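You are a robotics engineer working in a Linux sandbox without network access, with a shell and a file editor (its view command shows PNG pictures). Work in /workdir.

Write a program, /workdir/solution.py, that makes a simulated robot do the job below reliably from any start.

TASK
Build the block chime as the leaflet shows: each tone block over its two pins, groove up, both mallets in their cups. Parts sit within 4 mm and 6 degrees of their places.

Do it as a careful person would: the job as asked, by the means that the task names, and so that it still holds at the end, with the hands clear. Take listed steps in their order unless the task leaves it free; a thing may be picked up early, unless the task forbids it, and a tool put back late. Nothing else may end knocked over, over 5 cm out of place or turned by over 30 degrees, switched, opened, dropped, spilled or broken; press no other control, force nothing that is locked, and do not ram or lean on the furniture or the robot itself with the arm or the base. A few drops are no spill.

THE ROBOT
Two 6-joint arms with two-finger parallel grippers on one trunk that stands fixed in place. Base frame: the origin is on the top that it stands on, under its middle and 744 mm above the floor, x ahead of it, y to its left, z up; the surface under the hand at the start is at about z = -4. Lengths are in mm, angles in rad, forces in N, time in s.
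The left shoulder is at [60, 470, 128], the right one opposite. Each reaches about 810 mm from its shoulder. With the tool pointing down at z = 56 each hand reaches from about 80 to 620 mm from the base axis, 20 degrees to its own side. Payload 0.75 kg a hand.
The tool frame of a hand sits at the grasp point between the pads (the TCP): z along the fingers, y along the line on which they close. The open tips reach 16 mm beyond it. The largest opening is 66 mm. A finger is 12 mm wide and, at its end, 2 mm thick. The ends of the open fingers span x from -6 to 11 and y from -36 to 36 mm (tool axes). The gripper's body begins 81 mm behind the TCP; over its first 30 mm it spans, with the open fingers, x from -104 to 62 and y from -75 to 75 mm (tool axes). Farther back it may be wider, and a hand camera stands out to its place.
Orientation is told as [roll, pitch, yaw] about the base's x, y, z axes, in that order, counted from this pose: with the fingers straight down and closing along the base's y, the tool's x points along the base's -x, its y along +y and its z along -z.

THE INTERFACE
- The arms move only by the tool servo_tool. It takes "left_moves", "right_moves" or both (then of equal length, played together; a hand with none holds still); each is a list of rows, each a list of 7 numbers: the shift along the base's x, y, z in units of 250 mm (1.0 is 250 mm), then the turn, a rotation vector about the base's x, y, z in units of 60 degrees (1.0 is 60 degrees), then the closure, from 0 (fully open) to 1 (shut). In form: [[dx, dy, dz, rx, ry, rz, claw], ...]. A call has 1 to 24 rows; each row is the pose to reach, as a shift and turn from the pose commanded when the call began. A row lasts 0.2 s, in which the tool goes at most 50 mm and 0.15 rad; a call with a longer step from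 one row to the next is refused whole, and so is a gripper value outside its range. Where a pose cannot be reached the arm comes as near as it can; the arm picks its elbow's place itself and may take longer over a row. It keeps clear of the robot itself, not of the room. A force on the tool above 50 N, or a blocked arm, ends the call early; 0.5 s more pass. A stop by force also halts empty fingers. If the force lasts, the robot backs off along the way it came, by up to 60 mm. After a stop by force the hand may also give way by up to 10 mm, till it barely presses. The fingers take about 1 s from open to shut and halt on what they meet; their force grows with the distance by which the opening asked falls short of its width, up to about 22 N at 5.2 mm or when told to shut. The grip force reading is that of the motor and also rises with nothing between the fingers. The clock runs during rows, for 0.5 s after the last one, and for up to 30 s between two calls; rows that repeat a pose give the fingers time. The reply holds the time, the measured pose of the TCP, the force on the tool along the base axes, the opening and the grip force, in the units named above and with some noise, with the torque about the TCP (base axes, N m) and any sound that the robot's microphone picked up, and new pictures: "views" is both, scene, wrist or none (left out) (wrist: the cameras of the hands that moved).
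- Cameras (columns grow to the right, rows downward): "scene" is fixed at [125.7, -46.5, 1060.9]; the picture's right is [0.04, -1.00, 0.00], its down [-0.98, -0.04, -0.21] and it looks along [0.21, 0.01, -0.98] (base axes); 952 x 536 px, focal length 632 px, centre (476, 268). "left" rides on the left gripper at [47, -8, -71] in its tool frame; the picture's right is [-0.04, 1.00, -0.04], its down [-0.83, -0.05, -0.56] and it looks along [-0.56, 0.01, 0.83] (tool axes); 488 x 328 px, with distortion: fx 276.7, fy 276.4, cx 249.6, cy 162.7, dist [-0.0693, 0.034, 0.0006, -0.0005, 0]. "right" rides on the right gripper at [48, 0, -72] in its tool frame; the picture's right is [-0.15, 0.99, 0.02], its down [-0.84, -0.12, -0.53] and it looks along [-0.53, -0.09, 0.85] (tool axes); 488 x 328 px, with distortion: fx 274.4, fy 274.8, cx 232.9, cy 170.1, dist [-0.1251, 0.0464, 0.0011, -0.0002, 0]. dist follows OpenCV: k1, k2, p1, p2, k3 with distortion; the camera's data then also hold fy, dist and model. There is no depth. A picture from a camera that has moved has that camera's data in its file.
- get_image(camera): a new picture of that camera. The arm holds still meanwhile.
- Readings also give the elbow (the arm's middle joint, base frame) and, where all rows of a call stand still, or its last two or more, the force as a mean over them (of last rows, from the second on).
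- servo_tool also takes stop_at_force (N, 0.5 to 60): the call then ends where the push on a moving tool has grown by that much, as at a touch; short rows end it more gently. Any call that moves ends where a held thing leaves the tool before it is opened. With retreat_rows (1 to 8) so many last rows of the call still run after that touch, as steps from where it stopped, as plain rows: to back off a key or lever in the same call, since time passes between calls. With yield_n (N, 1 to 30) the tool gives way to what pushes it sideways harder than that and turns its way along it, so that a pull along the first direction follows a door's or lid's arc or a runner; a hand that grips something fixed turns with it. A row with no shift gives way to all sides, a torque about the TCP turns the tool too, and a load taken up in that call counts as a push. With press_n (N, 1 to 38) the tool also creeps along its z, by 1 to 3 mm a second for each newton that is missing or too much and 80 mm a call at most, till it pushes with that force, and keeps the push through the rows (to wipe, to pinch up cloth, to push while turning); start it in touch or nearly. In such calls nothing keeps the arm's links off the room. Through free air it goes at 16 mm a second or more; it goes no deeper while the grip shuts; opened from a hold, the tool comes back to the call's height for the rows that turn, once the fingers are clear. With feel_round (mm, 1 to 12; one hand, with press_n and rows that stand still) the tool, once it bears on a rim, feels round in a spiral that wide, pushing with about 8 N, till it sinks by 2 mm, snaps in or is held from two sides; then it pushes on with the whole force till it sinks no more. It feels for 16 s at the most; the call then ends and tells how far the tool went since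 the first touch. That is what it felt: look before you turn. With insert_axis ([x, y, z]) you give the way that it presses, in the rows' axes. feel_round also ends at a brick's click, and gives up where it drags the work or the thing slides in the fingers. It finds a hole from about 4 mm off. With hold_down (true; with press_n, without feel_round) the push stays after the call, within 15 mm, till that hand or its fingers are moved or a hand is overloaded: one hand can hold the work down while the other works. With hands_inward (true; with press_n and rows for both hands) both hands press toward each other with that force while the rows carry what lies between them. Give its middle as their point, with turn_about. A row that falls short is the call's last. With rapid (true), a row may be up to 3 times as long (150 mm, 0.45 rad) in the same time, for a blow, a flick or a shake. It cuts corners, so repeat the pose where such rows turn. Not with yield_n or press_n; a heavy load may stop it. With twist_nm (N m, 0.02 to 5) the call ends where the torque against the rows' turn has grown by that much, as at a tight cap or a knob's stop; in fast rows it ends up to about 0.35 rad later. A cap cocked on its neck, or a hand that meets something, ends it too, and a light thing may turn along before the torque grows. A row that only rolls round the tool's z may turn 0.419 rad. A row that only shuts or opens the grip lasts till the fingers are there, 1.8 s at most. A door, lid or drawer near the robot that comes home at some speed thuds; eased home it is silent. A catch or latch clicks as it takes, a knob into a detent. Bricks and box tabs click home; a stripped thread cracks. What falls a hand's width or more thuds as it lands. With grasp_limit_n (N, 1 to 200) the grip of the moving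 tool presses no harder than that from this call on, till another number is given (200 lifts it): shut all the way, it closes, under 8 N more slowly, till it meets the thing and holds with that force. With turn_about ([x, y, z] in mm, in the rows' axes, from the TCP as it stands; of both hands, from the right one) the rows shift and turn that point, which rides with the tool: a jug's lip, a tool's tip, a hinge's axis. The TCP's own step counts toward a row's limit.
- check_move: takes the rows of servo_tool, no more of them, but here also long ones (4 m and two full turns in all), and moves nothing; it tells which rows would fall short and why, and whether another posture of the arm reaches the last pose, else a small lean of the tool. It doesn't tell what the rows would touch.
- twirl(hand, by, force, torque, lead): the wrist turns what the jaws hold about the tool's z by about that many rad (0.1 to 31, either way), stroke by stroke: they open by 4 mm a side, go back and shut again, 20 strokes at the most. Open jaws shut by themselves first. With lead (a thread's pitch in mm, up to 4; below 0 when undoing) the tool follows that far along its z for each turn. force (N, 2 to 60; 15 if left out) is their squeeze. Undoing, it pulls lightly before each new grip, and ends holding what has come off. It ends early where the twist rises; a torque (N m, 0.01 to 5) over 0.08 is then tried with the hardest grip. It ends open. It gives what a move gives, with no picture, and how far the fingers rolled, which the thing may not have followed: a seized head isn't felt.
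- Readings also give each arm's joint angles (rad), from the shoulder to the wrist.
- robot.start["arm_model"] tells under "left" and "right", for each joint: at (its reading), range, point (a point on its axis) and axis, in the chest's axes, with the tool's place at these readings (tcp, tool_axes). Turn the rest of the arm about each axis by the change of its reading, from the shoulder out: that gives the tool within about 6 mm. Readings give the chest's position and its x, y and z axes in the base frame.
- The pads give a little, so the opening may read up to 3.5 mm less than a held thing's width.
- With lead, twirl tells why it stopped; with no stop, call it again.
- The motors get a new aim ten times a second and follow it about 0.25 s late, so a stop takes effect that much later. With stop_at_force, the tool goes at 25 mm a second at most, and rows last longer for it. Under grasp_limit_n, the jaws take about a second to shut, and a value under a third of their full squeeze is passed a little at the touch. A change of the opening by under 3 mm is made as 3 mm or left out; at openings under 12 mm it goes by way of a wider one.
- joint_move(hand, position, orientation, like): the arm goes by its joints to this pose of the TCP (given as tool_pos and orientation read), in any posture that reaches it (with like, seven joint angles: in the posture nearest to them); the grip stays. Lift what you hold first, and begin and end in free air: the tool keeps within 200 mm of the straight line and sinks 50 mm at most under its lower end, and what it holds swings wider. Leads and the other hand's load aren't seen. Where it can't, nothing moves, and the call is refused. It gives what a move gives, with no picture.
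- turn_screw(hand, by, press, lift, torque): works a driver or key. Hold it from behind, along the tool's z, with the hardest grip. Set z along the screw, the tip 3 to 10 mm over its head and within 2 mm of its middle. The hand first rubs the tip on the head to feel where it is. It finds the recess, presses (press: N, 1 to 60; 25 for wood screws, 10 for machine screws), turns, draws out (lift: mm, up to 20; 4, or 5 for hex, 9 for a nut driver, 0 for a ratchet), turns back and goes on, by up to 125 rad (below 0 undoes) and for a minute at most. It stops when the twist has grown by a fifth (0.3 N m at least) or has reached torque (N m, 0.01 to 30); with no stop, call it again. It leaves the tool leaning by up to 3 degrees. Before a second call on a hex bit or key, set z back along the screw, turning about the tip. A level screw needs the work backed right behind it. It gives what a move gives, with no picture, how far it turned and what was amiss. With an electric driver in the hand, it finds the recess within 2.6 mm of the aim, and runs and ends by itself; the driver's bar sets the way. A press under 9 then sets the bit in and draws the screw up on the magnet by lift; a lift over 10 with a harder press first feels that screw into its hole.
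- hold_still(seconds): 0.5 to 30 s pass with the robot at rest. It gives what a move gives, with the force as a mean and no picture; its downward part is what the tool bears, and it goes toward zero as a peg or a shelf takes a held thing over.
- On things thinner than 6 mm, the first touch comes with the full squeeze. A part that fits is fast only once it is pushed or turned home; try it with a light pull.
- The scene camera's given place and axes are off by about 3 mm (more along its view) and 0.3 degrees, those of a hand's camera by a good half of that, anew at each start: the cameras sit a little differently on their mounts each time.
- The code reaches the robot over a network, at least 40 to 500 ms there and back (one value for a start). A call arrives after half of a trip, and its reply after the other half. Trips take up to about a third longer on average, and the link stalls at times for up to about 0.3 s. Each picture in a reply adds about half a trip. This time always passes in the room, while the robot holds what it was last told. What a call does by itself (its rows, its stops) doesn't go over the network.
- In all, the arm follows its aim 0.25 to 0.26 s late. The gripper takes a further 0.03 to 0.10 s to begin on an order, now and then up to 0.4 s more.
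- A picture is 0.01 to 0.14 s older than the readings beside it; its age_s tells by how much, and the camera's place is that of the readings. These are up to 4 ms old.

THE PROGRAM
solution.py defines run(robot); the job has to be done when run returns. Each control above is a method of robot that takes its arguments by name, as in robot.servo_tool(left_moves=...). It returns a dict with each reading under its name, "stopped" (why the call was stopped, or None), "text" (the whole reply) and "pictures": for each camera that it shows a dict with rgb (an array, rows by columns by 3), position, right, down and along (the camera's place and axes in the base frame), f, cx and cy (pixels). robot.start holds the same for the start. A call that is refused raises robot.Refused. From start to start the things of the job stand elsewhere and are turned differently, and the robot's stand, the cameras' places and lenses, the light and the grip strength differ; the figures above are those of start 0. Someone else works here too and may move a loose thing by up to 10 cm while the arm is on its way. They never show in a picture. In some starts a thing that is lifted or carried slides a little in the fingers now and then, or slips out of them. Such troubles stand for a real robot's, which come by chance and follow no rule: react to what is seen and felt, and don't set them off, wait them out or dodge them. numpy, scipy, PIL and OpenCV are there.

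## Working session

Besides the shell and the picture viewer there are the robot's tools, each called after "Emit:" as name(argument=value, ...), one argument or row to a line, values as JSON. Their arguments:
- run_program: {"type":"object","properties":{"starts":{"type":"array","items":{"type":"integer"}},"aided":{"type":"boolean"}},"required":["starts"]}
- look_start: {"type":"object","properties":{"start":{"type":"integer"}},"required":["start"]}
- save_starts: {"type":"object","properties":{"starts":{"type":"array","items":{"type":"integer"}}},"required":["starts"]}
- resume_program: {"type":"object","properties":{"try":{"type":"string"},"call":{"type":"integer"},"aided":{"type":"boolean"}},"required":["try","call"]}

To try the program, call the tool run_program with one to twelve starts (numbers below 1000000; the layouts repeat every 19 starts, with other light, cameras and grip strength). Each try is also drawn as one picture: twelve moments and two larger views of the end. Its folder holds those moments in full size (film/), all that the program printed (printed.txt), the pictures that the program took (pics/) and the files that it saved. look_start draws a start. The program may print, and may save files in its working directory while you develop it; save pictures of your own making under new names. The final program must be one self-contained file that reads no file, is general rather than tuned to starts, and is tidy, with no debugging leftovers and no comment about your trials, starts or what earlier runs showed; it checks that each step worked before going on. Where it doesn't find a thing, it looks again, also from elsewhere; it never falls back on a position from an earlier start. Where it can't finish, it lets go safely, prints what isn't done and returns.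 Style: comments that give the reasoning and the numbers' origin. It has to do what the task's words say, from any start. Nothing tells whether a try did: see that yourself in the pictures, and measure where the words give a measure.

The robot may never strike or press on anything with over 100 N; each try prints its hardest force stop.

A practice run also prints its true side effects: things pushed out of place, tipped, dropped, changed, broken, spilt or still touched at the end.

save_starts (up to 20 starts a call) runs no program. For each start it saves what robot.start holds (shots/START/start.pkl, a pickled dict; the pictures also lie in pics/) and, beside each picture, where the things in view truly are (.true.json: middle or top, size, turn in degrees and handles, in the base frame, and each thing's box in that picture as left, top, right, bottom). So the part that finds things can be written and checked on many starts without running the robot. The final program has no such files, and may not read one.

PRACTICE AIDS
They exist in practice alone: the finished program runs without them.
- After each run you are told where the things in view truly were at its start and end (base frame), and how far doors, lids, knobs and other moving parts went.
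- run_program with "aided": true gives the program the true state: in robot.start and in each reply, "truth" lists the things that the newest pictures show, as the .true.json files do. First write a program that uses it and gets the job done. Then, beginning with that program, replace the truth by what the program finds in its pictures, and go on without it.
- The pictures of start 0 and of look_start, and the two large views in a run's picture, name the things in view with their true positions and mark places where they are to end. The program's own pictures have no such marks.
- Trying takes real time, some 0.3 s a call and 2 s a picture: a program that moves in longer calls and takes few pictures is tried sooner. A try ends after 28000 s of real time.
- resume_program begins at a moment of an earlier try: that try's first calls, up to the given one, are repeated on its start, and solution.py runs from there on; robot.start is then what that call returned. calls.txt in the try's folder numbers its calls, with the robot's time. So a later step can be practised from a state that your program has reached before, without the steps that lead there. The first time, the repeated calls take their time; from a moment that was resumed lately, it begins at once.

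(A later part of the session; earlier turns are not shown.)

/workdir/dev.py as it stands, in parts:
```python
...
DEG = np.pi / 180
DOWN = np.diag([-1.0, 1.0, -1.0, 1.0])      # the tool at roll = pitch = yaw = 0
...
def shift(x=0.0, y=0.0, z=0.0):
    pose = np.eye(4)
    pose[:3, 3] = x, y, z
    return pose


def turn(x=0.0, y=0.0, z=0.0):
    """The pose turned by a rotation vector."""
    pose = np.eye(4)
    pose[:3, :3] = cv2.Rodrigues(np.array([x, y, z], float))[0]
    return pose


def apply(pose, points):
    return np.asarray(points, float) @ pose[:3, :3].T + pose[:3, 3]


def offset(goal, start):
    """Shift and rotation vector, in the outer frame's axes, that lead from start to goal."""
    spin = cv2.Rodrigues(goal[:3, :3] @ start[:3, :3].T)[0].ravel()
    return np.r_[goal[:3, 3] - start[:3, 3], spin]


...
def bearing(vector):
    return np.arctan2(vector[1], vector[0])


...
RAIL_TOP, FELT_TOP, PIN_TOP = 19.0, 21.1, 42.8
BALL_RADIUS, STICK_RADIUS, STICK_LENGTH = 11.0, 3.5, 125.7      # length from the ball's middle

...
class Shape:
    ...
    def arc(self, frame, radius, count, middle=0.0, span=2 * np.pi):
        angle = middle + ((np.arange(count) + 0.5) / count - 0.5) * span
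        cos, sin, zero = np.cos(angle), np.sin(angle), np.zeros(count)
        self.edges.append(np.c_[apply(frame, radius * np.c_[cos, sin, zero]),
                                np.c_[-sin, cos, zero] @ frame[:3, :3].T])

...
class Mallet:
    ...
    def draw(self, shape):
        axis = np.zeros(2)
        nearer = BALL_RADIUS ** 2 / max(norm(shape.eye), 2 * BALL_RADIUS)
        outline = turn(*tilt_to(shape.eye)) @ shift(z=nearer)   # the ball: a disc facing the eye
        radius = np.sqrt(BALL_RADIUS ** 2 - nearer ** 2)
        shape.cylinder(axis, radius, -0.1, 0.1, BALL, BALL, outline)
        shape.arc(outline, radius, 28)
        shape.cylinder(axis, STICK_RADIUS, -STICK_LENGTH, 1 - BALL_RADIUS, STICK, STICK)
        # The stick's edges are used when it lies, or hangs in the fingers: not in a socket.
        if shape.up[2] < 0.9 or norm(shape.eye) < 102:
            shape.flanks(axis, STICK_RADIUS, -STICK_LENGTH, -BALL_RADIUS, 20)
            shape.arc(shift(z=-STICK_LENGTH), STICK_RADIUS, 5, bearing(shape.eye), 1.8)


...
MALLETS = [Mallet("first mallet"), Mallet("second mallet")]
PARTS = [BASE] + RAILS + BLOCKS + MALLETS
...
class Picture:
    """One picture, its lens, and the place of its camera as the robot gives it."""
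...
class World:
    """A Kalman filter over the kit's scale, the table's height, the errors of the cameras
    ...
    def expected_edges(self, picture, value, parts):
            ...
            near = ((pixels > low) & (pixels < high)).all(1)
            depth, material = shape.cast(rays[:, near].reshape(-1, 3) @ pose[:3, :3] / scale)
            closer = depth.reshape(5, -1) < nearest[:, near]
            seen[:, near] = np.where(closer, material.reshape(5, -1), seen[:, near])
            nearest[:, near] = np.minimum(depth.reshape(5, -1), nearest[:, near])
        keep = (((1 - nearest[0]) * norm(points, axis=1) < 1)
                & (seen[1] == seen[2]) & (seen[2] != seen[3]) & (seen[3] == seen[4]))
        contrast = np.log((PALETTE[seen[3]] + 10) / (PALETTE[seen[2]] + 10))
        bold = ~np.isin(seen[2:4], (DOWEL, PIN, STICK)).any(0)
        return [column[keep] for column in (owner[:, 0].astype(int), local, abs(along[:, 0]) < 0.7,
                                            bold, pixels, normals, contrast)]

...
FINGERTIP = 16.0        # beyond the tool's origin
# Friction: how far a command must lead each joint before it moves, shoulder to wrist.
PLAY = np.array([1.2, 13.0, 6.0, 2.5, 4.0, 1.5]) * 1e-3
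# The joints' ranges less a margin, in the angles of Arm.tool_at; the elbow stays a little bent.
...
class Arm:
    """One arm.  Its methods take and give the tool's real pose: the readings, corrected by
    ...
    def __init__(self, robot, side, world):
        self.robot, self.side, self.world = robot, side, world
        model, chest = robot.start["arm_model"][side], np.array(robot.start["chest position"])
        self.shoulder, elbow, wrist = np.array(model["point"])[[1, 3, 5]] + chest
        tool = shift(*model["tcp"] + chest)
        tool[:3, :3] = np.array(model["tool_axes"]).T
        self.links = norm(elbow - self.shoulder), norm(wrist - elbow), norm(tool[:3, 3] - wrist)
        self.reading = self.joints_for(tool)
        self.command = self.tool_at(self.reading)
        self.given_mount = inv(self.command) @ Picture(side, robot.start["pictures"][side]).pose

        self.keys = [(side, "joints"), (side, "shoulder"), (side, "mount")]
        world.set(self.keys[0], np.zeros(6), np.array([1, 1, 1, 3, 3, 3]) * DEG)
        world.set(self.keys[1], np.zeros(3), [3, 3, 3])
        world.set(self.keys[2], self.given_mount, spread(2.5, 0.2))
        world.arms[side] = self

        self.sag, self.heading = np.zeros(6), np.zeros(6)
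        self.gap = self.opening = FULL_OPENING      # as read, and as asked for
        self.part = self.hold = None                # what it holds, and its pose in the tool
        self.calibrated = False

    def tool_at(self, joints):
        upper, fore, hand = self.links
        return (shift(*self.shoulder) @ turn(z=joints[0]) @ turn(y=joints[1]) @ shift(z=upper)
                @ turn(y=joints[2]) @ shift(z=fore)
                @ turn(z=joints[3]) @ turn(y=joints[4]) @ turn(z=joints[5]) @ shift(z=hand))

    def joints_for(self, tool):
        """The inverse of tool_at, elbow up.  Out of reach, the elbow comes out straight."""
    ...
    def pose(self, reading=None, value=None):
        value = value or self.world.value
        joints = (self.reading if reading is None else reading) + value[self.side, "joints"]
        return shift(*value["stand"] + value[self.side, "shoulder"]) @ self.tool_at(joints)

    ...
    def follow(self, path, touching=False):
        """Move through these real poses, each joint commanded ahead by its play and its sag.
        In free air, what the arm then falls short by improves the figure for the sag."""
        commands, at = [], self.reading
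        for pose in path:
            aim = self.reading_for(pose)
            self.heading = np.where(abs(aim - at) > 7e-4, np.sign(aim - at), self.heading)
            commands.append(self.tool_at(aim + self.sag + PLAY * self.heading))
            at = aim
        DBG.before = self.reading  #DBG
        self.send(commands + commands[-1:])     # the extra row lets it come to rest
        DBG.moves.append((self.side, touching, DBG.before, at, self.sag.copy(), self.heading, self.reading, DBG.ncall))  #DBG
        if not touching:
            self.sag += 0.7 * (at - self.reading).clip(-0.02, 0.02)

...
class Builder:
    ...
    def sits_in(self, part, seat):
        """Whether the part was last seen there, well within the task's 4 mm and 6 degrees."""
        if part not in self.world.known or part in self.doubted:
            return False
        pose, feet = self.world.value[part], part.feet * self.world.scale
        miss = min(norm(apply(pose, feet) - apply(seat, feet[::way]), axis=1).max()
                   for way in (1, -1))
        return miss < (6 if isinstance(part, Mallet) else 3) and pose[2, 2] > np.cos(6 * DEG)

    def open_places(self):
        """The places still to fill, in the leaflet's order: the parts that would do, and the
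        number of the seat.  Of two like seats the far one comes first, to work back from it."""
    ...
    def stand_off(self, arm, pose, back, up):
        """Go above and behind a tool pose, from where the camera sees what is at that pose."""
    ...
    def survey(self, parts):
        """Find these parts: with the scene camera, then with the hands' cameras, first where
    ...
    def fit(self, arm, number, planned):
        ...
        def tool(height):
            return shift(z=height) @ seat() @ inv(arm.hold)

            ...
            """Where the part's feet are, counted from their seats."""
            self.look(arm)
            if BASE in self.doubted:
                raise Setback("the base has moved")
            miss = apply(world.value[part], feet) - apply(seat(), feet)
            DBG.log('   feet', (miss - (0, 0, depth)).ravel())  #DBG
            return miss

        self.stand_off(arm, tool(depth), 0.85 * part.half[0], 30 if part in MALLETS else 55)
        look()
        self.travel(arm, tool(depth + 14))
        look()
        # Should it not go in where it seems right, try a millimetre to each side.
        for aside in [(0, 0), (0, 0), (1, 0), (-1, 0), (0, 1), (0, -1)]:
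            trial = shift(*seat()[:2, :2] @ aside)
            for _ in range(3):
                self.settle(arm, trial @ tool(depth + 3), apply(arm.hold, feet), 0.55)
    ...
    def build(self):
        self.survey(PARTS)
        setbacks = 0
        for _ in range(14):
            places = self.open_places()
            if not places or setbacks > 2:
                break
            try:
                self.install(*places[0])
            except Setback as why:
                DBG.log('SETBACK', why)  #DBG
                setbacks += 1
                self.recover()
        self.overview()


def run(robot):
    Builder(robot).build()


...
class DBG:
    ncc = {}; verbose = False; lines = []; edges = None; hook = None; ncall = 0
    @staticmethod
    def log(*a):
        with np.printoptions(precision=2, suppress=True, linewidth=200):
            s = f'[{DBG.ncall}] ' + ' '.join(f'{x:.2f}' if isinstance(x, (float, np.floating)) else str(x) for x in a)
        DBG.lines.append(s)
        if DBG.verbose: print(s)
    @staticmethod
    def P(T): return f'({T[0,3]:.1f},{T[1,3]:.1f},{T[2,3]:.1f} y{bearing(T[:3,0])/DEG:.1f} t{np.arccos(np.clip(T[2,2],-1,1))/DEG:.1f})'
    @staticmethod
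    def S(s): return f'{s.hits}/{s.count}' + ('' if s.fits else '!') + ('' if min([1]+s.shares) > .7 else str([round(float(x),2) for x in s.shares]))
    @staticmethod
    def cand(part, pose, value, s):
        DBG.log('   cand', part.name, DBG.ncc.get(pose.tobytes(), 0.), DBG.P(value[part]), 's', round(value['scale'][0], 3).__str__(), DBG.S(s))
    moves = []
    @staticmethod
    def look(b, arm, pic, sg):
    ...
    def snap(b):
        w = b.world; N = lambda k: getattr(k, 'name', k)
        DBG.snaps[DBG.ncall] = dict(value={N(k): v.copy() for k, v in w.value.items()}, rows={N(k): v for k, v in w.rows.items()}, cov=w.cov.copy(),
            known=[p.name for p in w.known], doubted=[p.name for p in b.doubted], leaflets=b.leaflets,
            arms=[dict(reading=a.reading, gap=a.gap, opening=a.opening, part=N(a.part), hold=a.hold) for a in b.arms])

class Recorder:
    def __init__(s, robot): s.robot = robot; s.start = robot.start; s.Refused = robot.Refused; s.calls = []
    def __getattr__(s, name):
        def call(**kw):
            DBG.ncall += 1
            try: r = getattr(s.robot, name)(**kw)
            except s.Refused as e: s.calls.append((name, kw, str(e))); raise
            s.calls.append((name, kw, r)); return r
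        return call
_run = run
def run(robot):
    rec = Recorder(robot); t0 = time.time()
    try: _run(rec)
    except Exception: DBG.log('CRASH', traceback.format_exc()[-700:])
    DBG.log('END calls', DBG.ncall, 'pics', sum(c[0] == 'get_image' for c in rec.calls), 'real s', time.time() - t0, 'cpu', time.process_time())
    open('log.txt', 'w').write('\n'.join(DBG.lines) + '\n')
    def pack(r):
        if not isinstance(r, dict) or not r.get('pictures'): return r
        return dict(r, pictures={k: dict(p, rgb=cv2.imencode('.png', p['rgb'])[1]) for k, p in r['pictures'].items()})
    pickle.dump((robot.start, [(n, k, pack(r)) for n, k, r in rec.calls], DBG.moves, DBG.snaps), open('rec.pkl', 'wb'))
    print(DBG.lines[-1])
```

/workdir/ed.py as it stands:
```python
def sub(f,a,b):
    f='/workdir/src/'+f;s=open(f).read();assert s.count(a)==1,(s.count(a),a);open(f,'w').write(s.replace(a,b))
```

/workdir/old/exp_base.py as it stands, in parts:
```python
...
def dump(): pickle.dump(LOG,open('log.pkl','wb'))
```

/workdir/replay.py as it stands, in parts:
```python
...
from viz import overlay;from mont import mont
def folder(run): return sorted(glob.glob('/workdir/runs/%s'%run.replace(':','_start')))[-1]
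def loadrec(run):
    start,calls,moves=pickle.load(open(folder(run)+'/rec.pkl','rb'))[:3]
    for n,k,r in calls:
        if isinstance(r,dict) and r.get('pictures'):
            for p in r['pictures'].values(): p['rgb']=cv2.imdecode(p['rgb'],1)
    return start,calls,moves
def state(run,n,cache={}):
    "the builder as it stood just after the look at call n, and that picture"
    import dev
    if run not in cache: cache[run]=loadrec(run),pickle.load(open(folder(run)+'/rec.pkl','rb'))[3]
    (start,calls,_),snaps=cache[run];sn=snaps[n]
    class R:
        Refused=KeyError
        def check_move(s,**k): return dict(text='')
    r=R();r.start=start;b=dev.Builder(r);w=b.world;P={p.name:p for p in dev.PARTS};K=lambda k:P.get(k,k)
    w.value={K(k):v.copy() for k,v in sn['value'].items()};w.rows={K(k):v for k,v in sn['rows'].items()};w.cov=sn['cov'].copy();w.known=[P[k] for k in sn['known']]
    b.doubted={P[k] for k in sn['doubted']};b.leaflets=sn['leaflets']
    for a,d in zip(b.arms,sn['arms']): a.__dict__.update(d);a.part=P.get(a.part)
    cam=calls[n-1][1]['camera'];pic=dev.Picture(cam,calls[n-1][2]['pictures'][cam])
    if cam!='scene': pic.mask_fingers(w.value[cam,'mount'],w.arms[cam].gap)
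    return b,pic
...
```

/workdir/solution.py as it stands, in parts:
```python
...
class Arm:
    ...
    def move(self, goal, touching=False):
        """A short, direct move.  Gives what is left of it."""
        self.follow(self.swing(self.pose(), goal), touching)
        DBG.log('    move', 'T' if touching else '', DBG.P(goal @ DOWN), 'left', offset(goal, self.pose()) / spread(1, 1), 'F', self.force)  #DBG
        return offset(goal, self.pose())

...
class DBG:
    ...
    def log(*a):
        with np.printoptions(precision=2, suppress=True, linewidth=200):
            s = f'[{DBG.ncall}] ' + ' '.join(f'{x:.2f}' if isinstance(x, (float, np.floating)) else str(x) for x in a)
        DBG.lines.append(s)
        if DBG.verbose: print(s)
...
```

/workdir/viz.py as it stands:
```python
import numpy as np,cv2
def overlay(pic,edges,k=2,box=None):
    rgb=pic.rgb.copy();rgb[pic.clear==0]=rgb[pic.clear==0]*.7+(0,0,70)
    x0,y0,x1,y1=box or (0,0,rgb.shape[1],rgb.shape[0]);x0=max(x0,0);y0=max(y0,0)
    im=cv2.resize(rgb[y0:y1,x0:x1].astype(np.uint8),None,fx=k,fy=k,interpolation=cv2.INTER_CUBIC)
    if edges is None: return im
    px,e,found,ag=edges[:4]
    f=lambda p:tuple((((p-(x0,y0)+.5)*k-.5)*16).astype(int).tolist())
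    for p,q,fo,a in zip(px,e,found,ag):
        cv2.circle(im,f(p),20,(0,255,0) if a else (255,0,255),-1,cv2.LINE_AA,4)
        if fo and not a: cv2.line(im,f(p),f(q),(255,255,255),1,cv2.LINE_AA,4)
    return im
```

View /workdir/v/m1.png

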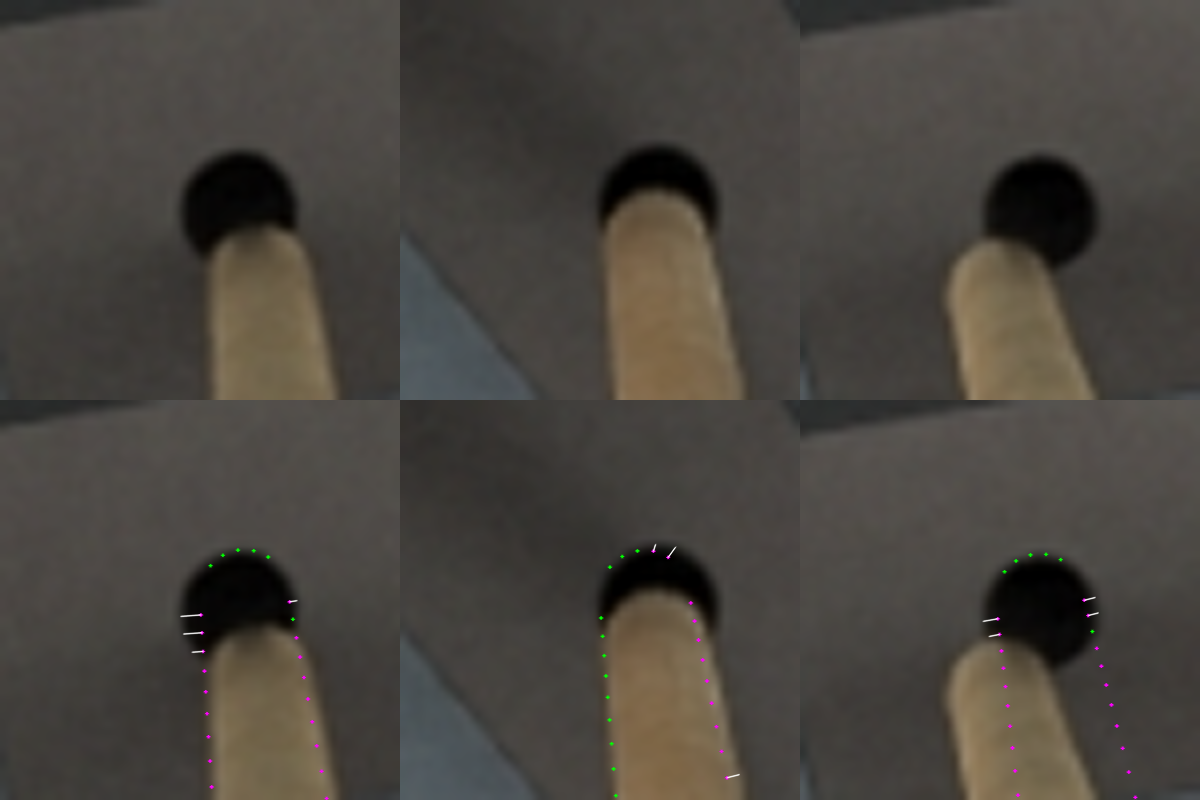

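```bash
cd /workdir && export OMP_NUM_THREADS=1 && cat > t1.py <<'E'
from ed import sub
sub('a_parts.py',"11.0, 3.5, 125.7      #","11.0, 3.95, 125.7     #")
sub('a_parts.py',"""            shape.arc(shift(z=-STICK_LENGTH), STICK_RADIUS, 5, bearing(shape.eye), 1.8)""",
"""            shape.arc(shift(z=1 - STICK_LENGTH), STICK_RADIUS, 7, bearing(shape.eye), 2.0)""")
sub('b_see.py',"(DOWEL, PIN, STICK)","(DOWEL, PIN)")
sub('c_arm.py',"""# Friction: how far a command must lead each joint before it moves, shoulder to wrist.
PLAY = np.array([1.2, 13.0, 6.0, 2.5, 4.0, 1.5]) * 1e-3""",
"""# Friction: a first guess at how far a command must lead each joint before it moves, shoulder
# to wrist.  The second joint's grows with its load; this is with the wrist 500 mm out.
PLAY = np.array([1.2, 14.0, 6.0, 2.0, 2.5, 1.0]) * 1e-3""")
sub('c_arm.py',"self.sag, self.heading = np.zeros(6), np.zeros(6)","self.sag, self.play, self.heading = np.zeros(6), PLAY, np.zeros(6)")
sub('c_arm.py',"""improves the figure for the sag.\"\"\"
        commands, at = [], self.reading""","""improves the figures for both.\"\"\"
        commands, start, came = [], self.reading, self.heading
        at, load = start, np.ones(6)""")
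sub('c_arm.py',"""            commands.append(self.tool_at(aim + self.sag + PLAY * self.heading))""",
"""            load[1] = np.sin(aim[1:3].cumsum()) @ self.links[:2] / 500
            commands.append(self.tool_at(aim + self.sag + self.play * load * self.heading))""")
sub('c_arm.py',"""        DBG.before = self.reading  #DBG
""","")
sub('c_arm.py',"DBG.before, at, self.sag.copy(), self.heading, self.reading, DBG.ncall))","start, at, self.sag.copy(), self.heading, self.reading, DBG.ncall, self.joints_for(commands[-1]), self.play))")
sub('c_arm.py',"""            self.sag += 0.7 * (at - self.reading).clip(-0.02, 0.02)""",
"""            short = (at - self.reading).clip(-0.02, 0.02)
            turned_back = (self.heading - came) / 2 * (abs(at - start).max() < 0.12)
            self.sag = self.sag + 0.7 * short
            self.play = (self.play + 0.1 * short * turned_back).clip(0.3 * PLAY, 2.5 * PLAY)""")
sub('z_dbg.py',"part=N(a.part), hold=a.hold)","part=N(a.part), hold=a.hold, command=a.command, sag=a.sag, play=a.play, heading=a.heading, calibrated=a.calibrated)")
sub('z_dbg.py',"""    rec = Recorder(robot); t0 = time.time()
    try: _run(rec)""","""    rec = Recorder(robot); t0 = time.time()
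    try:
        if 'RESUME' in globals():
            import base64, zlib
            rec.start, sn, DBG.ncall = pickle.loads(zlib.decompress(base64.b64decode(RESUME))); rec.calls = [('old', {}, '')] * DBG.ncall
            b = Builder(rec); DBG.restore(b, sn); globals().get('script', Builder.finish)(b)
        else: _run(rec)""")
sub('z_dbg.py',"pickle.dump((robot.start,","pickle.dump((rec.start,")
sub('z_dbg.py',"""
class Recorder:""","""    @staticmethod
    def restore(b, sn):
        w = b.world; P = {p.name: p for p in PARTS}; K = lambda k: P.get(k, k)
        w.value = {K(k): v.copy() for k, v in sn['value'].items()}; w.rows = {K(k): v for k, v in sn['rows'].items()}; w.cov = sn['cov'].copy(); w.known = [P[k] for k in sn['known']]
        b.doubted = {P[k] for k in sn['doubted']}; b.leaflets = sn['leaflets']
        for a, d in zip(b.arms, sn['arms']): a.__dict__.update(d); a.part = P.get(a.part)

class Recorder:""")
sub('d_job.py',"""        self.survey(PARTS)
        setbacks = 0""","""        self.survey(PARTS)
        self.finish()

    def finish(self):
        setbacks = 0""")
sub('d_job.py',"""        self.stand_off(arm, tool(depth), 0.85 * part.half[0], 30 if part in MALLETS else 55)""",
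"""        self.stand_off(arm, tool(depth), *(-15, 30) if part in MALLETS else (0.85 * part.half[0], 55))""")
sub('d_job.py',"""        pose, feet = self.world.value[part], part.feet * self.world.scale
        miss = min(norm(apply(pose, feet) - apply(seat, feet[::way]), axis=1).max()
                   for way in (1, -1))
        return miss < (6 if isinstance(part, Mallet) else 3) and pose[2, 2] > np.cos(6 * DEG)""",
"""        pose, feet = self.world.value[part], part.feet * self.world.scale
        if isinstance(part, Mallet):    # a ball that stays over the cup has its stick in it
            miss = offset(pose, seat)
            return norm(miss[:2]) < 11 and abs(miss[2]) < 5
        miss = min(norm(apply(pose, feet) - apply(seat, feet[::way]), axis=1).max()
                   for way in (1, -1))
        return miss < 3 and pose[2, 2] > np.cos(6 * DEG)""")
E
python t1.py && cat > build.py <<'E'
import glob,sys,re
fs=sorted(glob.glob('/workdir/src/[a-y]_*.py'));body=''.join(open(f).read() for f in fs)
dev=body+open('/workdir/src/z_dbg.py').read()
final=''.join(l for l in body.splitlines(True) if '#DBG' not in l)
open('/workdir/dev.py','w').write(dev);open('/workdir/final.py','w').write(final)
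if sys.argv[1:2]==['resume']:    # build.py resume RUN:START CALL [script.py]
    import pickle,base64,zlib,numpy as np,replay,dev as D
    start,calls,moves,snaps=pickle.load(open(replay.folder(sys.argv[2])+'/rec.pkl','rb'));n=int(sys.argv[3]);sn=snaps[n]
    start=dict(start,pictures={k:dict(p,rgb=np.zeros((9,9,3),np.uint8)) for k,p in start['pictures'].items()})
    for side,a in zip(('right','left'),sn['arms']):
        if 'command' not in a:
            class R: pass
            R.start=start;m=[m for m in moves if m[0]==side and m[7]<=n][-1]
            a.update(command=D.Arm(R,side,D.World()).tool_at(m[3]+m[4]+np.array([1.2,13,6,2.5,4,1.5])*1e-3*m[5]),sag=m[4],heading=m[5],calibrated=True)
    dev+='\nRESUME = %r\n'%base64.b64encode(zlib.compress(pickle.dumps((start,sn,n))))
    if len(sys.argv)>4: dev+=open(sys.argv[4]).read()
if len(sys.argv)>1: open('/workdir/solution.py','w').write(final if sys.argv[1]=='final' else dev)
E
python - <<'E'
s=open('/workdir/replay.py').read()
a=s.index("w=b.world;P=");b=s.index("    cam=calls")
s=s[:a]+"w=b.world;dev.DBG.restore(b,sn)\n"+s[b:]
s=s.replace("return sorted(glob.glob('/workdir/runs/%s'%run.replace(':','_start')))[-1]","return sorted(glob.glob('/workdir/runs/%s*'%run.split(':')[0]))[-1]")
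open('/workdir/replay.py','w').write(s)
E
python build.py resume 009:2 324 && ls runs
```

```text
003_start5
004_start13
004_start17
004_start5
005_start13
005_start17
005_start2
006_start13
006_start2
008_start2
009_start2
```

Emit:
resume_program(
  try="009_start2",
  call=324,
)

```text
start 2: the program ran to its end; ended at 728 s after 143 calls; force stops 0; side effects: none; picture: runs/010_start2/film.png
truly, at the start (base frame, mm): chime base middle [400.0, -217.0, 15.0], turned -89.0 degrees; pinned rail middle [184.0, -137.0, 15.0], turned 90.0 degrees; pinned rail middle [80.0, -181.0, 15.0], turned 82.0 degrees; red grooved tone block middle [481.0, -403.0, 3.0], turned -2.0 degrees; orange grooved tone block middle [247.0, -109.0, 3.0], turned -73.0 degrees; yellow grooved tone block middle [427.0, -516.0, 3.0], turned -113.0 degrees; green grooved tone block middle [378.0, -3.0, 3.0], turned -7.0 degrees; blue grooved tone block middle [214.0, -321.0, 3.0], turned 47.0 degrees; purple grooved tone block middle [353.0, 78.0, 3.0], turned 0.0 degrees; mallet middle [253.0, -439.0, 64.0], turned -87.0 degrees; mallet middle [254.0, -501.0, 64.0], turned -87.0 degrees; press base middle [382.0, 461.0, 93.0], turned -87.0 degrees; leaflet middle [600.0, 472.0, 134.0], turned -87.0 degrees; press beam middle [267.0, 456.0, 6.0], turned -87.0 degrees; slim copper foil packet middle [406.0, 287.0, 4.0], turned 3.0 degrees; white collar middle [189.0, 422.0, 2.0], turned -87.0 degrees
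truly, at the end (base frame, mm): chime base middle [396.0, -218.0, 15.0], turned -90.0 degrees; pinned rail middle [345.0, -203.0, 30.0], turned 97.0 degrees; pinned rail middle [449.0, -204.0, 30.0], turned 83.0 degrees; red grooved tone block middle [397.0, -109.0, 38.0], turned 0.0 degrees; orange grooved tone block middle [397.0, -147.0, 38.0], turned 179.0 degrees; yellow grooved tone block middle [398.0, -184.0, 38.0], turned 179.0 degrees; green grooved tone block middle [397.0, -222.0, 38.0], turned 0.0 degrees; blue grooved tone block middle [396.0, -261.0, 38.0], turned -1.0 degrees; purple grooved tone block middle [396.0, -299.0, 38.0], turned 0.0 degrees; mallet middle [451.0, -405.0, 2.0], turned 168.0 degrees; mallet middle [421.0, -341.0, 74.0], turned -71.0 degrees; short divider middle [298.0, -749.0, 15.0], turned -87.0 degrees; short divider middle [263.0, -751.0, 15.0], turned -87.0 degrees; short divider middle [333.0, -748.0, 15.0], turned -87.0 degrees; press base middle [382.0, 461.0, 93.0], turned -87.0 degrees; press beam middle [267.0, 456.0, 6.0], turned -87.0 degrees
[467] END calls 467 pics 51 real s 229.47 cpu 58.98
```

```bash
cd /workdir && grep -v -E "cand|move  " runs/010_start2/log.txt | cut -c1-200 | head -120
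```

```text
[324] PICK second mallet right (251.1,-501.1,122.8 y0.0 t0.0) cost 0.03 grasp (1.0,0.0,4.0 y0.0 t0.0) open 34.76
[324]   travel right (202.1,-501.1,166.8 y0.0 t0.0) room 18.00 ends 30.00 30.00 3 200.00
[326]   look right bas:13/13 1ma:7/7 2ma:26/28 s 0.9435 [-0.15  0.2  -0.23 -0.13  0.5  -3.67]
[326]   travel right (252.2,-500.9,159.1 y0.0 t0.0) room 9.57 ends 30.00 21.57 1 159.06
[328]   look right 1ma:10/20 2ma:25/28 s 0.9435 [-0.16  0.2  -0.24 -0.14  0.51 -3.67]
[330]     move T (252.5,-501.1,133.4 y0.0 t0.0) left [ 0.81 -0.48  0.27  0.08 -0.09 -0.22] F [ 1.1 -0.1  2.6]
[331]     move T (252.5,-501.1,126.4 y0.0 t0.0) left [ 1.51 -0.38 -0.42  0.08 -0.09 -0.23] F [-0.9  0.5  2.6]
[332]   gap 17.80 20.76
[334]   look 1ma:17/27 2ma:38/57 hold (0.9,-0.1,-4.0 y0.0 t1.0) d [-0.37  0.57  0.35  0.56  0.91  0.01]
[334]   travel right (442.4,-336.8,193.7 y19.9 t1.0) room 16.93 ends 30.00 28.93 3 197.55
[336]   look bas:36/36 2ra:18/18 gre:51/51 blu:47/47 pur:38/38 2ma:57/57 yel:28/28 hold (0.8,-0.1,-3.7 y0.1 t1.6) d [ 0.1  -0.04 -0.28 -0.13 -2.51 -0.05]
[336]    feet [18.47  7.36 22.37]
[336]   travel right (428.4,-341.7,177.4 y19.9 t1.6) room 1.62 ends 22.13 13.62 1 177.44
[338]   look bas:25/28 2ra:14/14 gre:45/45 blu:58/58 pur:53/54 2ma:54/55 yel:8/8 hold (0.8,-0.1,-3.7 y0.1 t1.6) d [ 0.02  0.02  0.02  0.01 -0.01 -0.02]
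[338]    feet [ 1.06 -0.87 11.69]
[345]   look bas:27/27 2ra:13/13 gre:44/44 blu:58/58 pur:56/56 2ma:52/53 yel:4/4 hold (0.8,-0.1,-3.7 y0.1 t1.7) d [-0.01  0.01 -0.03  0.03 -0.03 -0.02]
[345]    feet [ 1.31 -0.68  4.17]
[351]   look bas:23/26 2ra:13/13 gre:46/46 blu:56/56 pur:57/57 2ma:54/55 yel:4/4 hold (0.8,-0.2,-3.7 y0.1 t1.1) d [-0.06 -0.03  0.07  0.    0.62 -0.01]
[351]    feet [-1.76 -0.54  4.13]
[358]   look bas:29/30 2ra:13/14 gre:47/47 blu:56/56 pur:53/53 2ma:55/55 yel:6/6 hold (0.7,-0.1,-3.6 y0.2 t1.7) d [ 0.08  0.02 -0.17  0.08 -0.67 -0.03]
[358]    feet [3.01 1.99 2.46]
[359]   probe F [ 0.3 -0.3  1.9]
[360]   look bas:18/24[0.62] 2ra:11/11 gre:38/38 blu:53/53 pur:53/53 2ma:44/46 yel:1/1 hold (0.9,-0.1,-3.7 y0.2 t0.9) d [-0.11 -0.01  0.14 -0.01  0.93  0.  ]
[360]    feet [-2.25 -0.15 -5.93]
[361]     move T (428.1,-341.7,148.4 y19.8 t0.9) left [ 0.62  0.09 -0.54 -0.08 -0.14 -0.23] F [6.6 2.2 0.5]
[362]     move T (428.1,-341.7,139.3 y19.8 t0.9) left [ 0.62  0.59 -0.21  0.03 -0.11 -0.23] F [2.4 0.3 2.5]
[364]   travel right (408.7,-349.1,199.5 y20.1 t1.0) room 18.00 ends 30.00 30.00 1 199.52
[366]   look right bas:29/38 1ra:1/1 2ra:15/16 gre:44/44 blu:77/77 pur:78/78 2ma:1/27! yel:16/16 s 0.9435 [-0.16  0.2  -0.24 -0.14  0.52 -3.68]
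[366]   travel right (361.7,-366.3,199.5 y20.1 t1.0) room 18.00 ends 30.00 30.00 1 199.52
[368]   look right bas:49/60 1ra:11/14 2ra:9/13 gre:24/24 blu:65/65 pur:104/104 2ma:2/27! yel:1/1 s 0.9435 [-0.16  0.2  -0.23 -0.15  0.52 -3.68]
[368] PLACED second mallet (428.3,-342.1,135.8 y20.2 t0.1) [-0.87 -0.65  0.2 ] False
[368] PICK first mallet right (252.9,-437.5,123.4 y-0.0 t0.1) cost 0.05 grasp (1.0,0.0,4.0 y0.0 t0.0) open 34.76
[368]   travel right (203.9,-437.5,167.4 y-0.0 t0.1) room 18.00 ends 30.00 30.00 3 200.98
[370]   look right bas:80/95 2ra:4/5 pur:24/24 1ma:24/28 s 0.9435 [-0.16  0.2  -0.23 -0.14  0.52 -3.67]
[370]   travel right (253.9,-437.5,159.4 y-0.0 t0.1) room 13.66 ends 30.00 25.66 1 159.38
[372]   look right 1ma:15/28 s 0.9435 [-0.16  0.2  -0.24 -0.14  0.52 -3.67]
[375]     move T (253.9,-437.5,134.3 y-0.0 t0.1) left [-0.12  0.37  0.88  0.11  0.15 -0.37] F [0.  0.9 2.1]
[376]     move T (253.9,-437.5,127.3 y-0.0 t0.1) left [-0.02  0.16  0.49  0.04 -0.07  0.26] F [ 0.1 -0.1  2.7]
[377]   gap 17.80 20.76
[379]   look bas:5/5 1ma:34/56 hold (-0.6,-0.2,-4.0 y0.3 t2.6) d [-0.64 -0.01  1.01  2.04  1.63 -0.02]
[379]   travel right (443.3,-336.2,293.8 y19.6 t2.6) room 13.90 ends 30.00 26.07 3 293.76
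[381]   look bas:16/23 2ra:17/17 red:43/43 ora:40/40 gre:35/35 blu:29/29 pur:17/17 1ma:54/55 2ma:1/13! yel:42/42 hold (-0.7,-0.2,-3.7 y0.4 t2.1) d [ 0.15  0.06 -0.33  0.03 -0.93 -0.07]
[381]    feet [ 17.71  10.   116.51]
[381]   travel right (429.5,-341.2,177.4 y19.6 t2.1) room 0.21 ends 14.64 -4.28 1 177.43
[383]   look bas:10/20[0.5] 2ra:11/20![0.29] gre:51/51 blu:51/51 pur:50/50 1ma:15/23 2ma:4/21! yel:24/24 hold (-0.6,-0.2,-4.0 y0.4 t2.1) d [-0.18 -0.04  0.31  0.01  0.   -0.  ]
[383]    feet [ 4.13 -0.22 14.85]
[390]    in hand? 0 0 0.00 12/25
[390]    in hand? 0 0 -0.14 8/8
[390]    in hand? 0 0 0.14 20/38
[390]    in hand? 0 0 -0.31 7/8
[390]    in hand? 0 0 0.31 14/32!
[390]    in hand? 0 8 0.00 1/20!
[390]    in hand? -12 0 0.00 3/24!
[390]    in hand? 12 0 0.00 15/54!
[390]    in hand? 0 8 -0.14 8/9
[390]    in hand? 0 8 0.14 10/37!
[390]    in hand? 0 8 -0.31 8/9
[390]    in hand? 0 8 0.31 6/33!
[390]    in hand? -12 0 -0.14 2/28!
[390]    in hand? -12 0 0.14 5/36!
[390]    in hand? -12 0 -0.31 2/38!
[390]    in hand? -12 0 0.31 5/47!
[390]    in hand? -12 8 0.00 7/9
[390]    in hand? 12 0 -0.14 7/31!
[390]    in hand? 12 0 0.14 9/42!
[390]    in hand? 12 0 -0.31 3/16!
[390]    in hand? 12 0 0.31 3/26!
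[390]    in hand? 12 8 0.00 8/36!
[390]    in hand? -12 8 -0.14 7/9
[390]    in hand? -12 8 0.14 8/11
[390]    in hand? -12 8 -0.31 0/16!
[390]    in hand? -12 8 0.31 8/12
[390]    in hand? 12 8 -0.14 0/16!
[390]    in hand? 12 8 0.14 5/31!
[390]    in hand? 12 8 -0.31 3/16!
[390]    in hand? 12 8 0.31 3/26!
[390] SETBACK the first mallet is not seen in the fingers
[392]   travel right (280.0,-680.0,280.0 y-40.1 t0.0) room 18.00 ends 30.00 30.00 3 280.00
[395]   look scene bas:74/98 1ra:17/30 2ra:10/22 red:68/71[1.0, 0.62] ora:67/67 gre:68/68 blu:67/67 pur:95/95 1ma:0/24! 2ma:4/20! yel:66/66 s 0.9435
[395]   travel right (420.4,-193.5,220.0 y37.5 t0.0) room 18.00 ends 30.00 30.00 3 284.45
[398]   look right bas:7/15 red:61/77 ora:65/77![0.17] gre:23/45![0.0] blu:2/24![0.0] yel:33/53![0.0] s 0.9434 [-0.2   0.2  -0.25 -0.16  0.52 -3.63]
[398]   travel right (289.0,-181.7,220.0 y51.6 t0.0) room 18.00 ends 30.00 30.00 3 220.00
[400]   look right bas:24/56! 1ra:3/20! red:96/98 ora:73/86![0.0] gre:61/74![0.0] blu:71/104![0.0, 0.08] pur:64/84![0.0] yel:29/39![0.0] s 0.9435 [-0.18  0.21 -0.26 -0.19  0.52 -3.65]
[400]   travel right (447.8,-170.4,220.0 y37.7 t0.0) room 18.00 ends 30.00 30.00 3 220.58
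[402]   look right bas:13/18 red:66/66 ora:44/49[0.67] gre:0/3! yel:11/34![0.0] s 0.9434 [-0.17  0.19 -0.24 -0.19  0.49 -3.65]
[402]   travel right (141.4,-193.3,220.0 y73.6 t0.0) room 18.00 ends 30.00 30.00 3 220.00
[404]   look right bas:17/33 1ra:6/9 gre:38/39 blu:0/4! yel:37/41 s 0.9434 [-0.16  0.19 -0.25 -0.24  0.54 -3.62]
[404]   travel right (274.2,-335.2,220.0 y32.2 t0.0) room 18.00 ends 30.00 30.00 3 225.13
[406]   look right bas:23/112![0.49] 1ra:2/17! red:74/76 ora:94/95 gre:93/103![0.92, 0.0] blu:90/105![0.0, 0.5] pur:84/107![0.0, 0.17] yel:100/108![0.0, 1.0] 2ma:1/18! s 0.9434 [-0.15  0.18 -0.25 -0.2
[406]   travel right (438.4,-323.8,220.0 y21.1 t0.0) room 18.00 ends 30.00 30.00 3 220.37
[408]   look right ora:15/15 gre:46/61![0.0] blu:33/55![0.08] pur:27/44![0.25] yel:38/41 2ma:4/18! s 0.9434 [-0.14  0.18 -0.25 -0.24  0.54 -3.63]
[408]   travel right (126.6,-356.9,220.0 y59.6 t0.0) room 18.00 ends 30.00 30.00 3 220.00
[410]   look right 1ra:1/8! red:106/109 ora:108/110 gre:28/33![0.38] blu:0/1! yel:72/74 s 0.9434 [-0.13  0.18 -0.25 -0.25  0.55 -3.63]
[410]   travel right (264.0,-470.0,220.0 y0.0 t0.0) room 18.00 ends 30.00 30.00 3 222.60
[412]   look right  s 0.9434 [-0.13  0.18 -0.25 -0.25  0.55 -3.63]
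[412]   travel right (434.0,-470.0,220.0 y0.0 t0.0) room 18.00 ends 30.00 30.00 3 220.00
[414]   look right pur:0/5! s 0.9434 [-0.13  0.18 -0.25 -0.25  0.55 -3.63]
[414]   travel right (280.0,-680.0,280.0 y-40.1 t0.0) room 18.00 ends 30.00 30.00 3 280.00
[415]   travel left (294.9,95.9,220.0 y-57.9 t0.0) room 18.00 ends 30.00 30.00 3 287.86
[418]   look left 1ra:0/5![0.0] red:104/106 ora:105/107 gre:95/107![0.75, 0.17] blu:90/107![0.0, 0.42] pur:77/102![0.0, 0.1] yel:101/108 s 0.9434 [-0.79  0.1   0.18  1.85 -1.5  -0.96]
[418]   travel left (437.8,100.8,220.0 y-44.3 t0.0) room 18.00 ends 30.00 30.00 3 222.92
[420]   look left 1ra:0/5![0.0] red:26/26 ora:6/6 s 0.9434 [-0.78  0.14  0.12  1.86 -1.47 -0.95]
[420]   travel left (145.1,104.3,220.0 y-76.9 t0.0) room 18.00 ends 30.00 30.00 3 220.00
[422]   look left 1ra:1/6![0.0] red:37/37 ora:61/61 gre:98/103 blu:93/99![0.43, 1.0] pur:14/22![0.17] yel:80/83 s 0.9435 [-0.76  0.15  0.08  1.86 -1.44 -0.95]
[422]   travel left (282.5,255.8,220.0 y-43.9 t0.0) room 18.00 ends 30.00 30.00 3 223.34
[424]   look left red:42/43 ora:23/24 yel:7/7 s 0.9435 [-0.76  0.13  0.11  1.87 -1.44 -0.96]
[424]   travel left (443.2,243.6,220.0 y-30.6 t0.0) room 18.00 ends 30.00 30.00 3 223.03
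[426]   look left  s 0.9435 [-0.76  0.13  0.11  1.87 -1.44 -0.96]
[426]   travel left (136.3,271.6,220.0 y-69.0 t0.0) room 18.00 ends 30.00 30.00 3 220.00
[428]   look left 1ra:0/3! red:53/53 ora:14/14 yel:6/6 s 0.9435 [-0.76  0.14  0.09  1.87 -1.45 -0.96]
[428] SETBACK the part or the base was not found
[428]   travel left (330.0,500.0,280.0 y0.0 t0.0) room 18.00 ends 30.00 30.00 3 280.00
[430]   look scene 1ra:11/31! red:83/83 ora:81/81 gre:81/81 blu:81/81 pur:107/107 yel:80/81 2ma:20/27 s 0.9435
[430]   travel right (361.2,-197.2,220.0 y42.2 t0.0) room 18.00 ends 30.00 30.00 3 281.59
[433]   look right red:117/119 ora:116/120 gre:76/90![0.11] blu:51/71![0.0] pur:26/48![0.0] yel:102/115![0.22, 0.92] s 0.9435 [-0.17  0.18 -0.26 -0.24  0.55 -3.63]
[433]   travel right (361.2,-197.2,220.0 y42.2 t0.0) room 18.00 ends 30.00 30.00 1 220.00
[435]   look right red:117/120 ora:117/120 gre:76/88![0.11] blu:51/70![0.0] pur:25/46![0.0] yel:103/115![0.22, 1.0] s 0.9435 [-0.16  0.19 -0.26 -0.24  0.54 -3.64]
[435]   travel right (289.0,-181.7,220.0 y51.6 t0.0) room 18.00 ends 30.00 30.00 1 220.00
[437]   look right red:119/120 ora:88/89 gre:66/88![0.0] blu:82/114![0.0, 0.17] pur:66/84![0.08] yel:33/47![0.17] s 0.9435 [-0.15  0.19 -0.26 -0.25  0.54 -3.65]
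[437]   travel right (447.8,-170.4,220.0 y37.7 t0.0) room 18.00 ends 30.00 30.00 3 220.00
```

```bash
cd /workdir && export OMP_NUM_THREADS=1 && cat > t_mv.py <<'E'
import pickle,numpy as np,dev,glob,sys,replay
np.set_printoptions(precision=1,suppress=True,linewidth=220,formatter=dict(float=lambda x:'%5.1f'%x))
moves=pickle.load(open(replay.folder(sys.argv[1])+'/rec.pkl','rb'))[2];prev=None
for side,t,before,at,sag,h,r,n,cmd,play in moves:
    if int(sys.argv[2])<=n<=int(sys.argv[3]):
        print(n,side[0],'T' if t else ' ','want',((at-before)*1e3).clip(-99,99),'dcmd',((cmd-prev)*1e3).clip(-99,99),'moved',((r-before)*1e3).clip(-99,99))
    prev=cmd
print(play*1e3)
E
python t_mv.py 010 337 362; python - <<'E'
import replay,numpy as np
np.set_printoptions(precision=3,suppress=True,linewidth=200)
s,calls,m=replay.loadrec('010')
print(calls[341][2]['text'])
E
```

```text
337 r   want [  0.9 -28.3  66.2  -4.6  -6.6   1.6] dcmd [  1.4 -47.2  68.6  -8.3  -9.5   2.0] moved [ -0.7 -22.8  66.9  -6.8 -11.6   1.1]
339 r   want [  0.7  -0.2  29.4   3.0 -31.4  -0.5] dcmd [  1.0   2.3  28.1   5.9 -31.7   0.5] moved [ -0.9  -1.9  34.3   4.7 -33.4  -1.1]
340 r   want [  1.6   1.8  -5.0  -1.7   2.0   0.6] dcmd [  1.1  24.2 -16.2  -4.9   6.4   0.5] moved [  1.8   1.1  -0.4  -5.1  -0.4   0.7]
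341 r   want [ -0.2   0.7  -4.5   3.4   2.4  -0.0] dcmd [ -0.1   0.6  -3.6   5.6   1.9  -0.0] moved [  0.5   0.6  -1.1   6.1   0.2   0.4]
342 r   want [ -0.7   0.1  -3.4  -2.7   2.2  -0.5] dcmd [ -0.5   0.1  -2.4  -4.5   1.5  -0.3] moved [  0.2  -1.4  -0.5   0.8  -2.1   1.0]
343 r   want [ -0.9   1.5  -2.9  -3.6   4.3  -1.5] dcmd [ -3.0   1.1  -2.0  -2.9   3.0  -3.1] moved [ -1.6   2.3  -6.8  -6.2   3.9  -1.5]
344 r   want [  0.7  -0.7   4.0   2.6   0.5  -0.0] dcmd [  2.8 -23.6  16.4   4.9   0.3  -0.0] moved [  0.1   0.3  -0.4   0.0   3.1  -4.8]
346 r   want [  0.0  -1.2   5.7   3.5  -2.9   3.7] dcmd [  0.1  -0.5   3.1   2.6  -6.9   5.4] moved [ -0.7  -0.5   3.5   7.6  -0.8  -0.9]
347 r   want [  0.8  -0.7   2.2  -4.1  -2.1   4.6] dcmd [  0.5  -0.5   1.5  -6.4  -1.7   3.7] moved [  0.8  -1.5   4.7  -0.9  -1.2   0.9]
348 r   want [ -0.0   0.7  -2.5  -3.2  -0.9   3.6] dcmd [ -0.0  23.8 -16.3  -2.6  -0.6   2.6] moved [ -0.2  -1.2  -1.2  -9.2  -1.2   8.4]
349 r   want [  0.1   1.9  -1.3   6.0   0.3  -4.7] dcmd [  0.1   1.5  -1.0   8.4   0.2  -6.2] moved [  0.4   2.8  -4.7   6.9  -0.4  -3.7]
350 r   want [ -0.3  -0.9   3.5  -1.0   0.7  -1.0] dcmd [ -0.2 -24.2  17.2  -4.8   0.5  -0.8] moved [ -0.7  -2.3   2.4   0.2   3.9  -0.7]
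352 r   want [ -0.3  -6.3  12.0   0.1 -18.0  -0.6] dcmd [  0.3  -6.2  10.4  -0.7 -15.3  -0.1] moved [  0.8  -3.7   8.2  -5.2  -7.9   2.1]
353 r   want [ -1.1  -2.6   3.8   5.3 -10.1  -2.8] dcmd [ -3.2  -1.8   2.6   7.9  -7.0  -1.9] moved [  0.5  -5.9  10.2   3.6 -13.5   0.7]
354 r   want [ -1.6   3.3  -6.4   1.7   3.4  -3.5] dcmd [ -1.3  25.5 -19.4   1.3   8.3  -2.4] moved [ -2.0   1.2  -5.0   7.8  -2.6  -5.5]
355 r   want [  0.5   2.1  -1.4  -6.2   6.0   2.0] dcmd [  0.3   1.6  -1.1  -8.9   4.8   4.5] moved [ -1.8   5.8  -4.7  -4.8   6.1  -0.9]
356 r   want [  2.3  -3.7   3.3  -1.4  -0.2   2.9] dcmd [  4.3 -26.1  17.6  -1.1  -0.1   2.3] moved [  1.5  -5.2   5.2  -4.9   4.2   2.4]
357 r   want [  0.7   1.4  -1.9   3.5  -4.3   0.4] dcmd [  0.6  24.4 -16.4   7.3 -10.1   0.3] moved [  2.6   3.0  -1.3   3.7 -10.9   4.9]
359 r T want [ -3.0  10.9  14.1   0.9  -9.3  -4.0] dcmd [ -4.8  12.9  27.1   1.0  -9.6  -7.3] moved [ -3.3  10.4  13.8   2.9  -6.7  -3.4]
361 r T want [ -0.4  -3.9  36.2  -1.4 -49.6  -1.8] dcmd [  0.3 -27.8  36.8  -4.6 -48.3  -0.1] moved [ -1.1  -5.0  35.9   0.7 -46.2  -6.9]
362 r T want [  0.7   8.9  21.1  -2.0 -32.0   4.9] dcmd [  2.8  30.8  20.8   0.1 -28.6   3.4] moved [ -0.2   7.6  22.2  -2.0 -29.7  -0.0]
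[  1.2  14.0   6.0   2.0   2.5   1.0]
time_s: 464.0
left_tool_pos: [327.2, 495.4, 281.4]
left_orientation: [-0.047, -0.012, -0.014]
left_wrist_force: [5.5, 1.2, 1.9]
left_moment: [0.05, -0.13, 0.04]
left_finger_gap: 65.7
left_grasp_force: 0.1
left_joint angles: [-0.131, -0.29, 0.0, 1.7, 0.049, 1.728, -0.138]
left_elbow: [30.8, 466.0, 433.0]
right_tool_pos: [428.6, -339.6, 160.6]
right_orientation: [0.011, 0.017, 0.284]
right_wrist_force: [-4.6, -1.9, -0.9]
right_moment: [0.03, -0.1, 0.01]
right_finger_gap: 17.6
right_grasp_force: 33.0
right_joint angles: [0.333, 0.136, 0.0, 1.625, 0.012, 1.398, 0.045]
right_elbow: [154.1, -437.1, 417.0]
right joints allow a turn about the tool's z of: [2.967, -2.967]
chest position: [0.1, -0.0, 128.0]
chest axes: [[1.0, 0.0, 0.0], [0.0, 1.0, 0.0], [0.0, 0.0, 1.0]]
```

```bash
cd /workdir && export OMP_NUM_THREADS=1 && cat > t1.py <<'E'
import replay,numpy as np
from dev import *
np.set_printoptions(precision=1,suppress=True,linewidth=220,formatter=dict(float=lambda x:'%6.1f'%x))
s,calls,m=replay.loadrec('009')
class R: start=s
arm=Arm(R,'right',World());A=[];B=[];P=[]
for (n,k,r),(n2,k2,r2) in zip(calls,calls[1:]):
    if n=='servo_tool' and n2=='get_image' and k2['camera']=='right':
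        def q(r):
            ro,pi,ya=r['right_orientation'];return shift(*r['right_tool_pos'])@turn(z=ya)@turn(y=pi)@turn(x=ro)@DOWN
        c=Picture('right',r2['pictures']['right']).pose@inv(arm.given_mount)
        ja=np.array(r['right_joint angles'])[[0,1,3,4,5,6]]
        A.append(arm.joints_for(q(r))-ja);B.append(arm.joints_for(c)-ja);P.append(offset(q(r),c)*[1,1,1,1e3,1e3,1e3])
print(r2.keys())
for X in (A,B): X=np.array(X)*1e3;print(X.mean(0),X.std(0))
print(np.mean(P,0).round(2).tolist(),np.std(P,0).round(2).tolist())
for a,b in list(zip(A,B))[8:20]: print(a*1e3,b*1e3)
print(s['arm_model']['right']['at'],s['right_joint angles'],arm.reading.round(4).tolist())
E
python t1.py
```

```text
dict_keys(['stopped', 'text', 'taken', 'pictures'])
[   0.1  195.5 -195.3    0.1   -0.8    0.8] [   0.8    0.8    1.1    0.9    1.1    1.2]
[   0.6  195.8 -196.1   -0.2   -0.4    1.4] [   0.7    0.9    1.1    0.8    1.0    0.9]
[-0.05, -0.19, -0.13, 0.05, 0.26, -0.11] [0.18, 0.17, 0.17, 0.7, 0.68, 0.64]
[   0.3  196.5 -195.9    0.3    0.0    1.5] [   2.1  196.4 -195.2   -0.8   -1.4    1.9]
[   0.4  195.1 -195.3    1.1   -1.4    1.8] [   1.6  194.4 -194.5    0.8   -3.5    1.6]
[  -0.1  195.5 -195.5    2.1   -1.5   -1.2] [   0.2  194.3 -194.4    1.4   -2.1    0.3]
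[  -0.5  195.0 -196.5    1.1   -0.2    0.8] [  -0.0  194.2 -196.2    1.3   -0.3    1.6]
[   0.0  195.4 -193.9    0.6    0.1    1.6] [   0.3  195.3 -193.3    0.9   -1.0    1.4]
[  -0.4  194.7 -195.1    0.8   -2.1    1.1] [   0.4  195.4 -195.9    0.3   -2.0    1.1]
[  -0.2  193.9 -194.9    0.6   -2.2   -0.3] [   1.2  194.7 -195.4   -0.6   -2.1    2.1]
[  -0.1  196.0 -196.7    1.0    1.8    1.6] [   0.7  195.6 -195.9    0.5   -0.4    2.0]
[  -0.0  195.8 -196.2    0.9   -0.6    2.7] [   0.2  194.2 -196.9    0.9   -0.6    4.7]
[   0.3  197.1 -196.7    1.0    0.1    0.8] [   0.3  195.4 -195.2    0.6   -1.4    1.1]
[   0.7  194.2 -195.2    0.9   -0.4    0.3] [   1.1  194.2 -195.5    0.8   -0.9    0.3]
[   0.2  194.8 -194.7    1.3   -0.3    1.5] [   0.6  193.7 -194.5    0.6   -1.1    1.9]
[0.10838, -0.34592, 0.0, 1.62926, -0.00192, 1.87117, 0.10769] [0.108, -0.346, 0.0, 1.628, -0.002, 1.871, 0.108] [0.1084, -0.1503, 1.4337, -0.0021, 1.8702, 0.1084]
```

```bash
cd /workdir && export OMP_NUM_THREADS=1 && python build.py dev && cat >> solution.py <<'E'

def _run(robot):
    b = Builder(robot); arm = b.arms[0]
    arm.move(shift(420, -340, 260) @ turn(z=.3) @ DOWN); arm.move(shift(420, -340, 220) @ turn(z=.3) @ DOWN)
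    T0 = [None]
    def rep(tag, r):
        ro, pi, ya = r['right_orientation']; T = shift(*r['right_tool_pos']) @ turn(z=ya) @ turn(y=pi) @ turn(x=ro) @ DOWN
        q = np.array(r['right_joint angles'])[[0, 1, 3, 4, 5, 6]]
        if T0[0] is None: T0[0] = T, q
        DBG.log(tag, (offset(T, T0[0][0]) * [1, 1, 1, 1e3, 1e3, 1e3]).round(1), 'foot', (apply(T, (0, 0, 122)) - apply(T0[0][0], (0, 0, 122))).round(1), ((q - T0[0][1]) * 1e3).round().astype(int))
    row = lambda x=0, y=0, z=0: [x / 250, y / 250, z / 250, 0, 0, 0, 0]
    for i in range(10): rep('zero', robot.servo_tool(right_moves=[row()]))
    for i in range(4): rep('still', robot.hold_still(seconds=2))
    for i in range(10): rep('eps', robot.servo_tool(right_moves=[row(.01), row(.01)]))
    for i in range(10): rep('updown', robot.servo_tool(right_moves=[row(z=8), row(z=15), row(z=15), row(z=8), row(z=3), row(z=1), row(), row()]))
    for i in range(20): rep('x+.4', robot.servo_tool(right_moves=[row(.4)] * 2))
    for i in range(12): rep('y+.4', robot.servo_tool(right_moves=[row(0, .4)] * 2))
E
```

```text
(no output)
```

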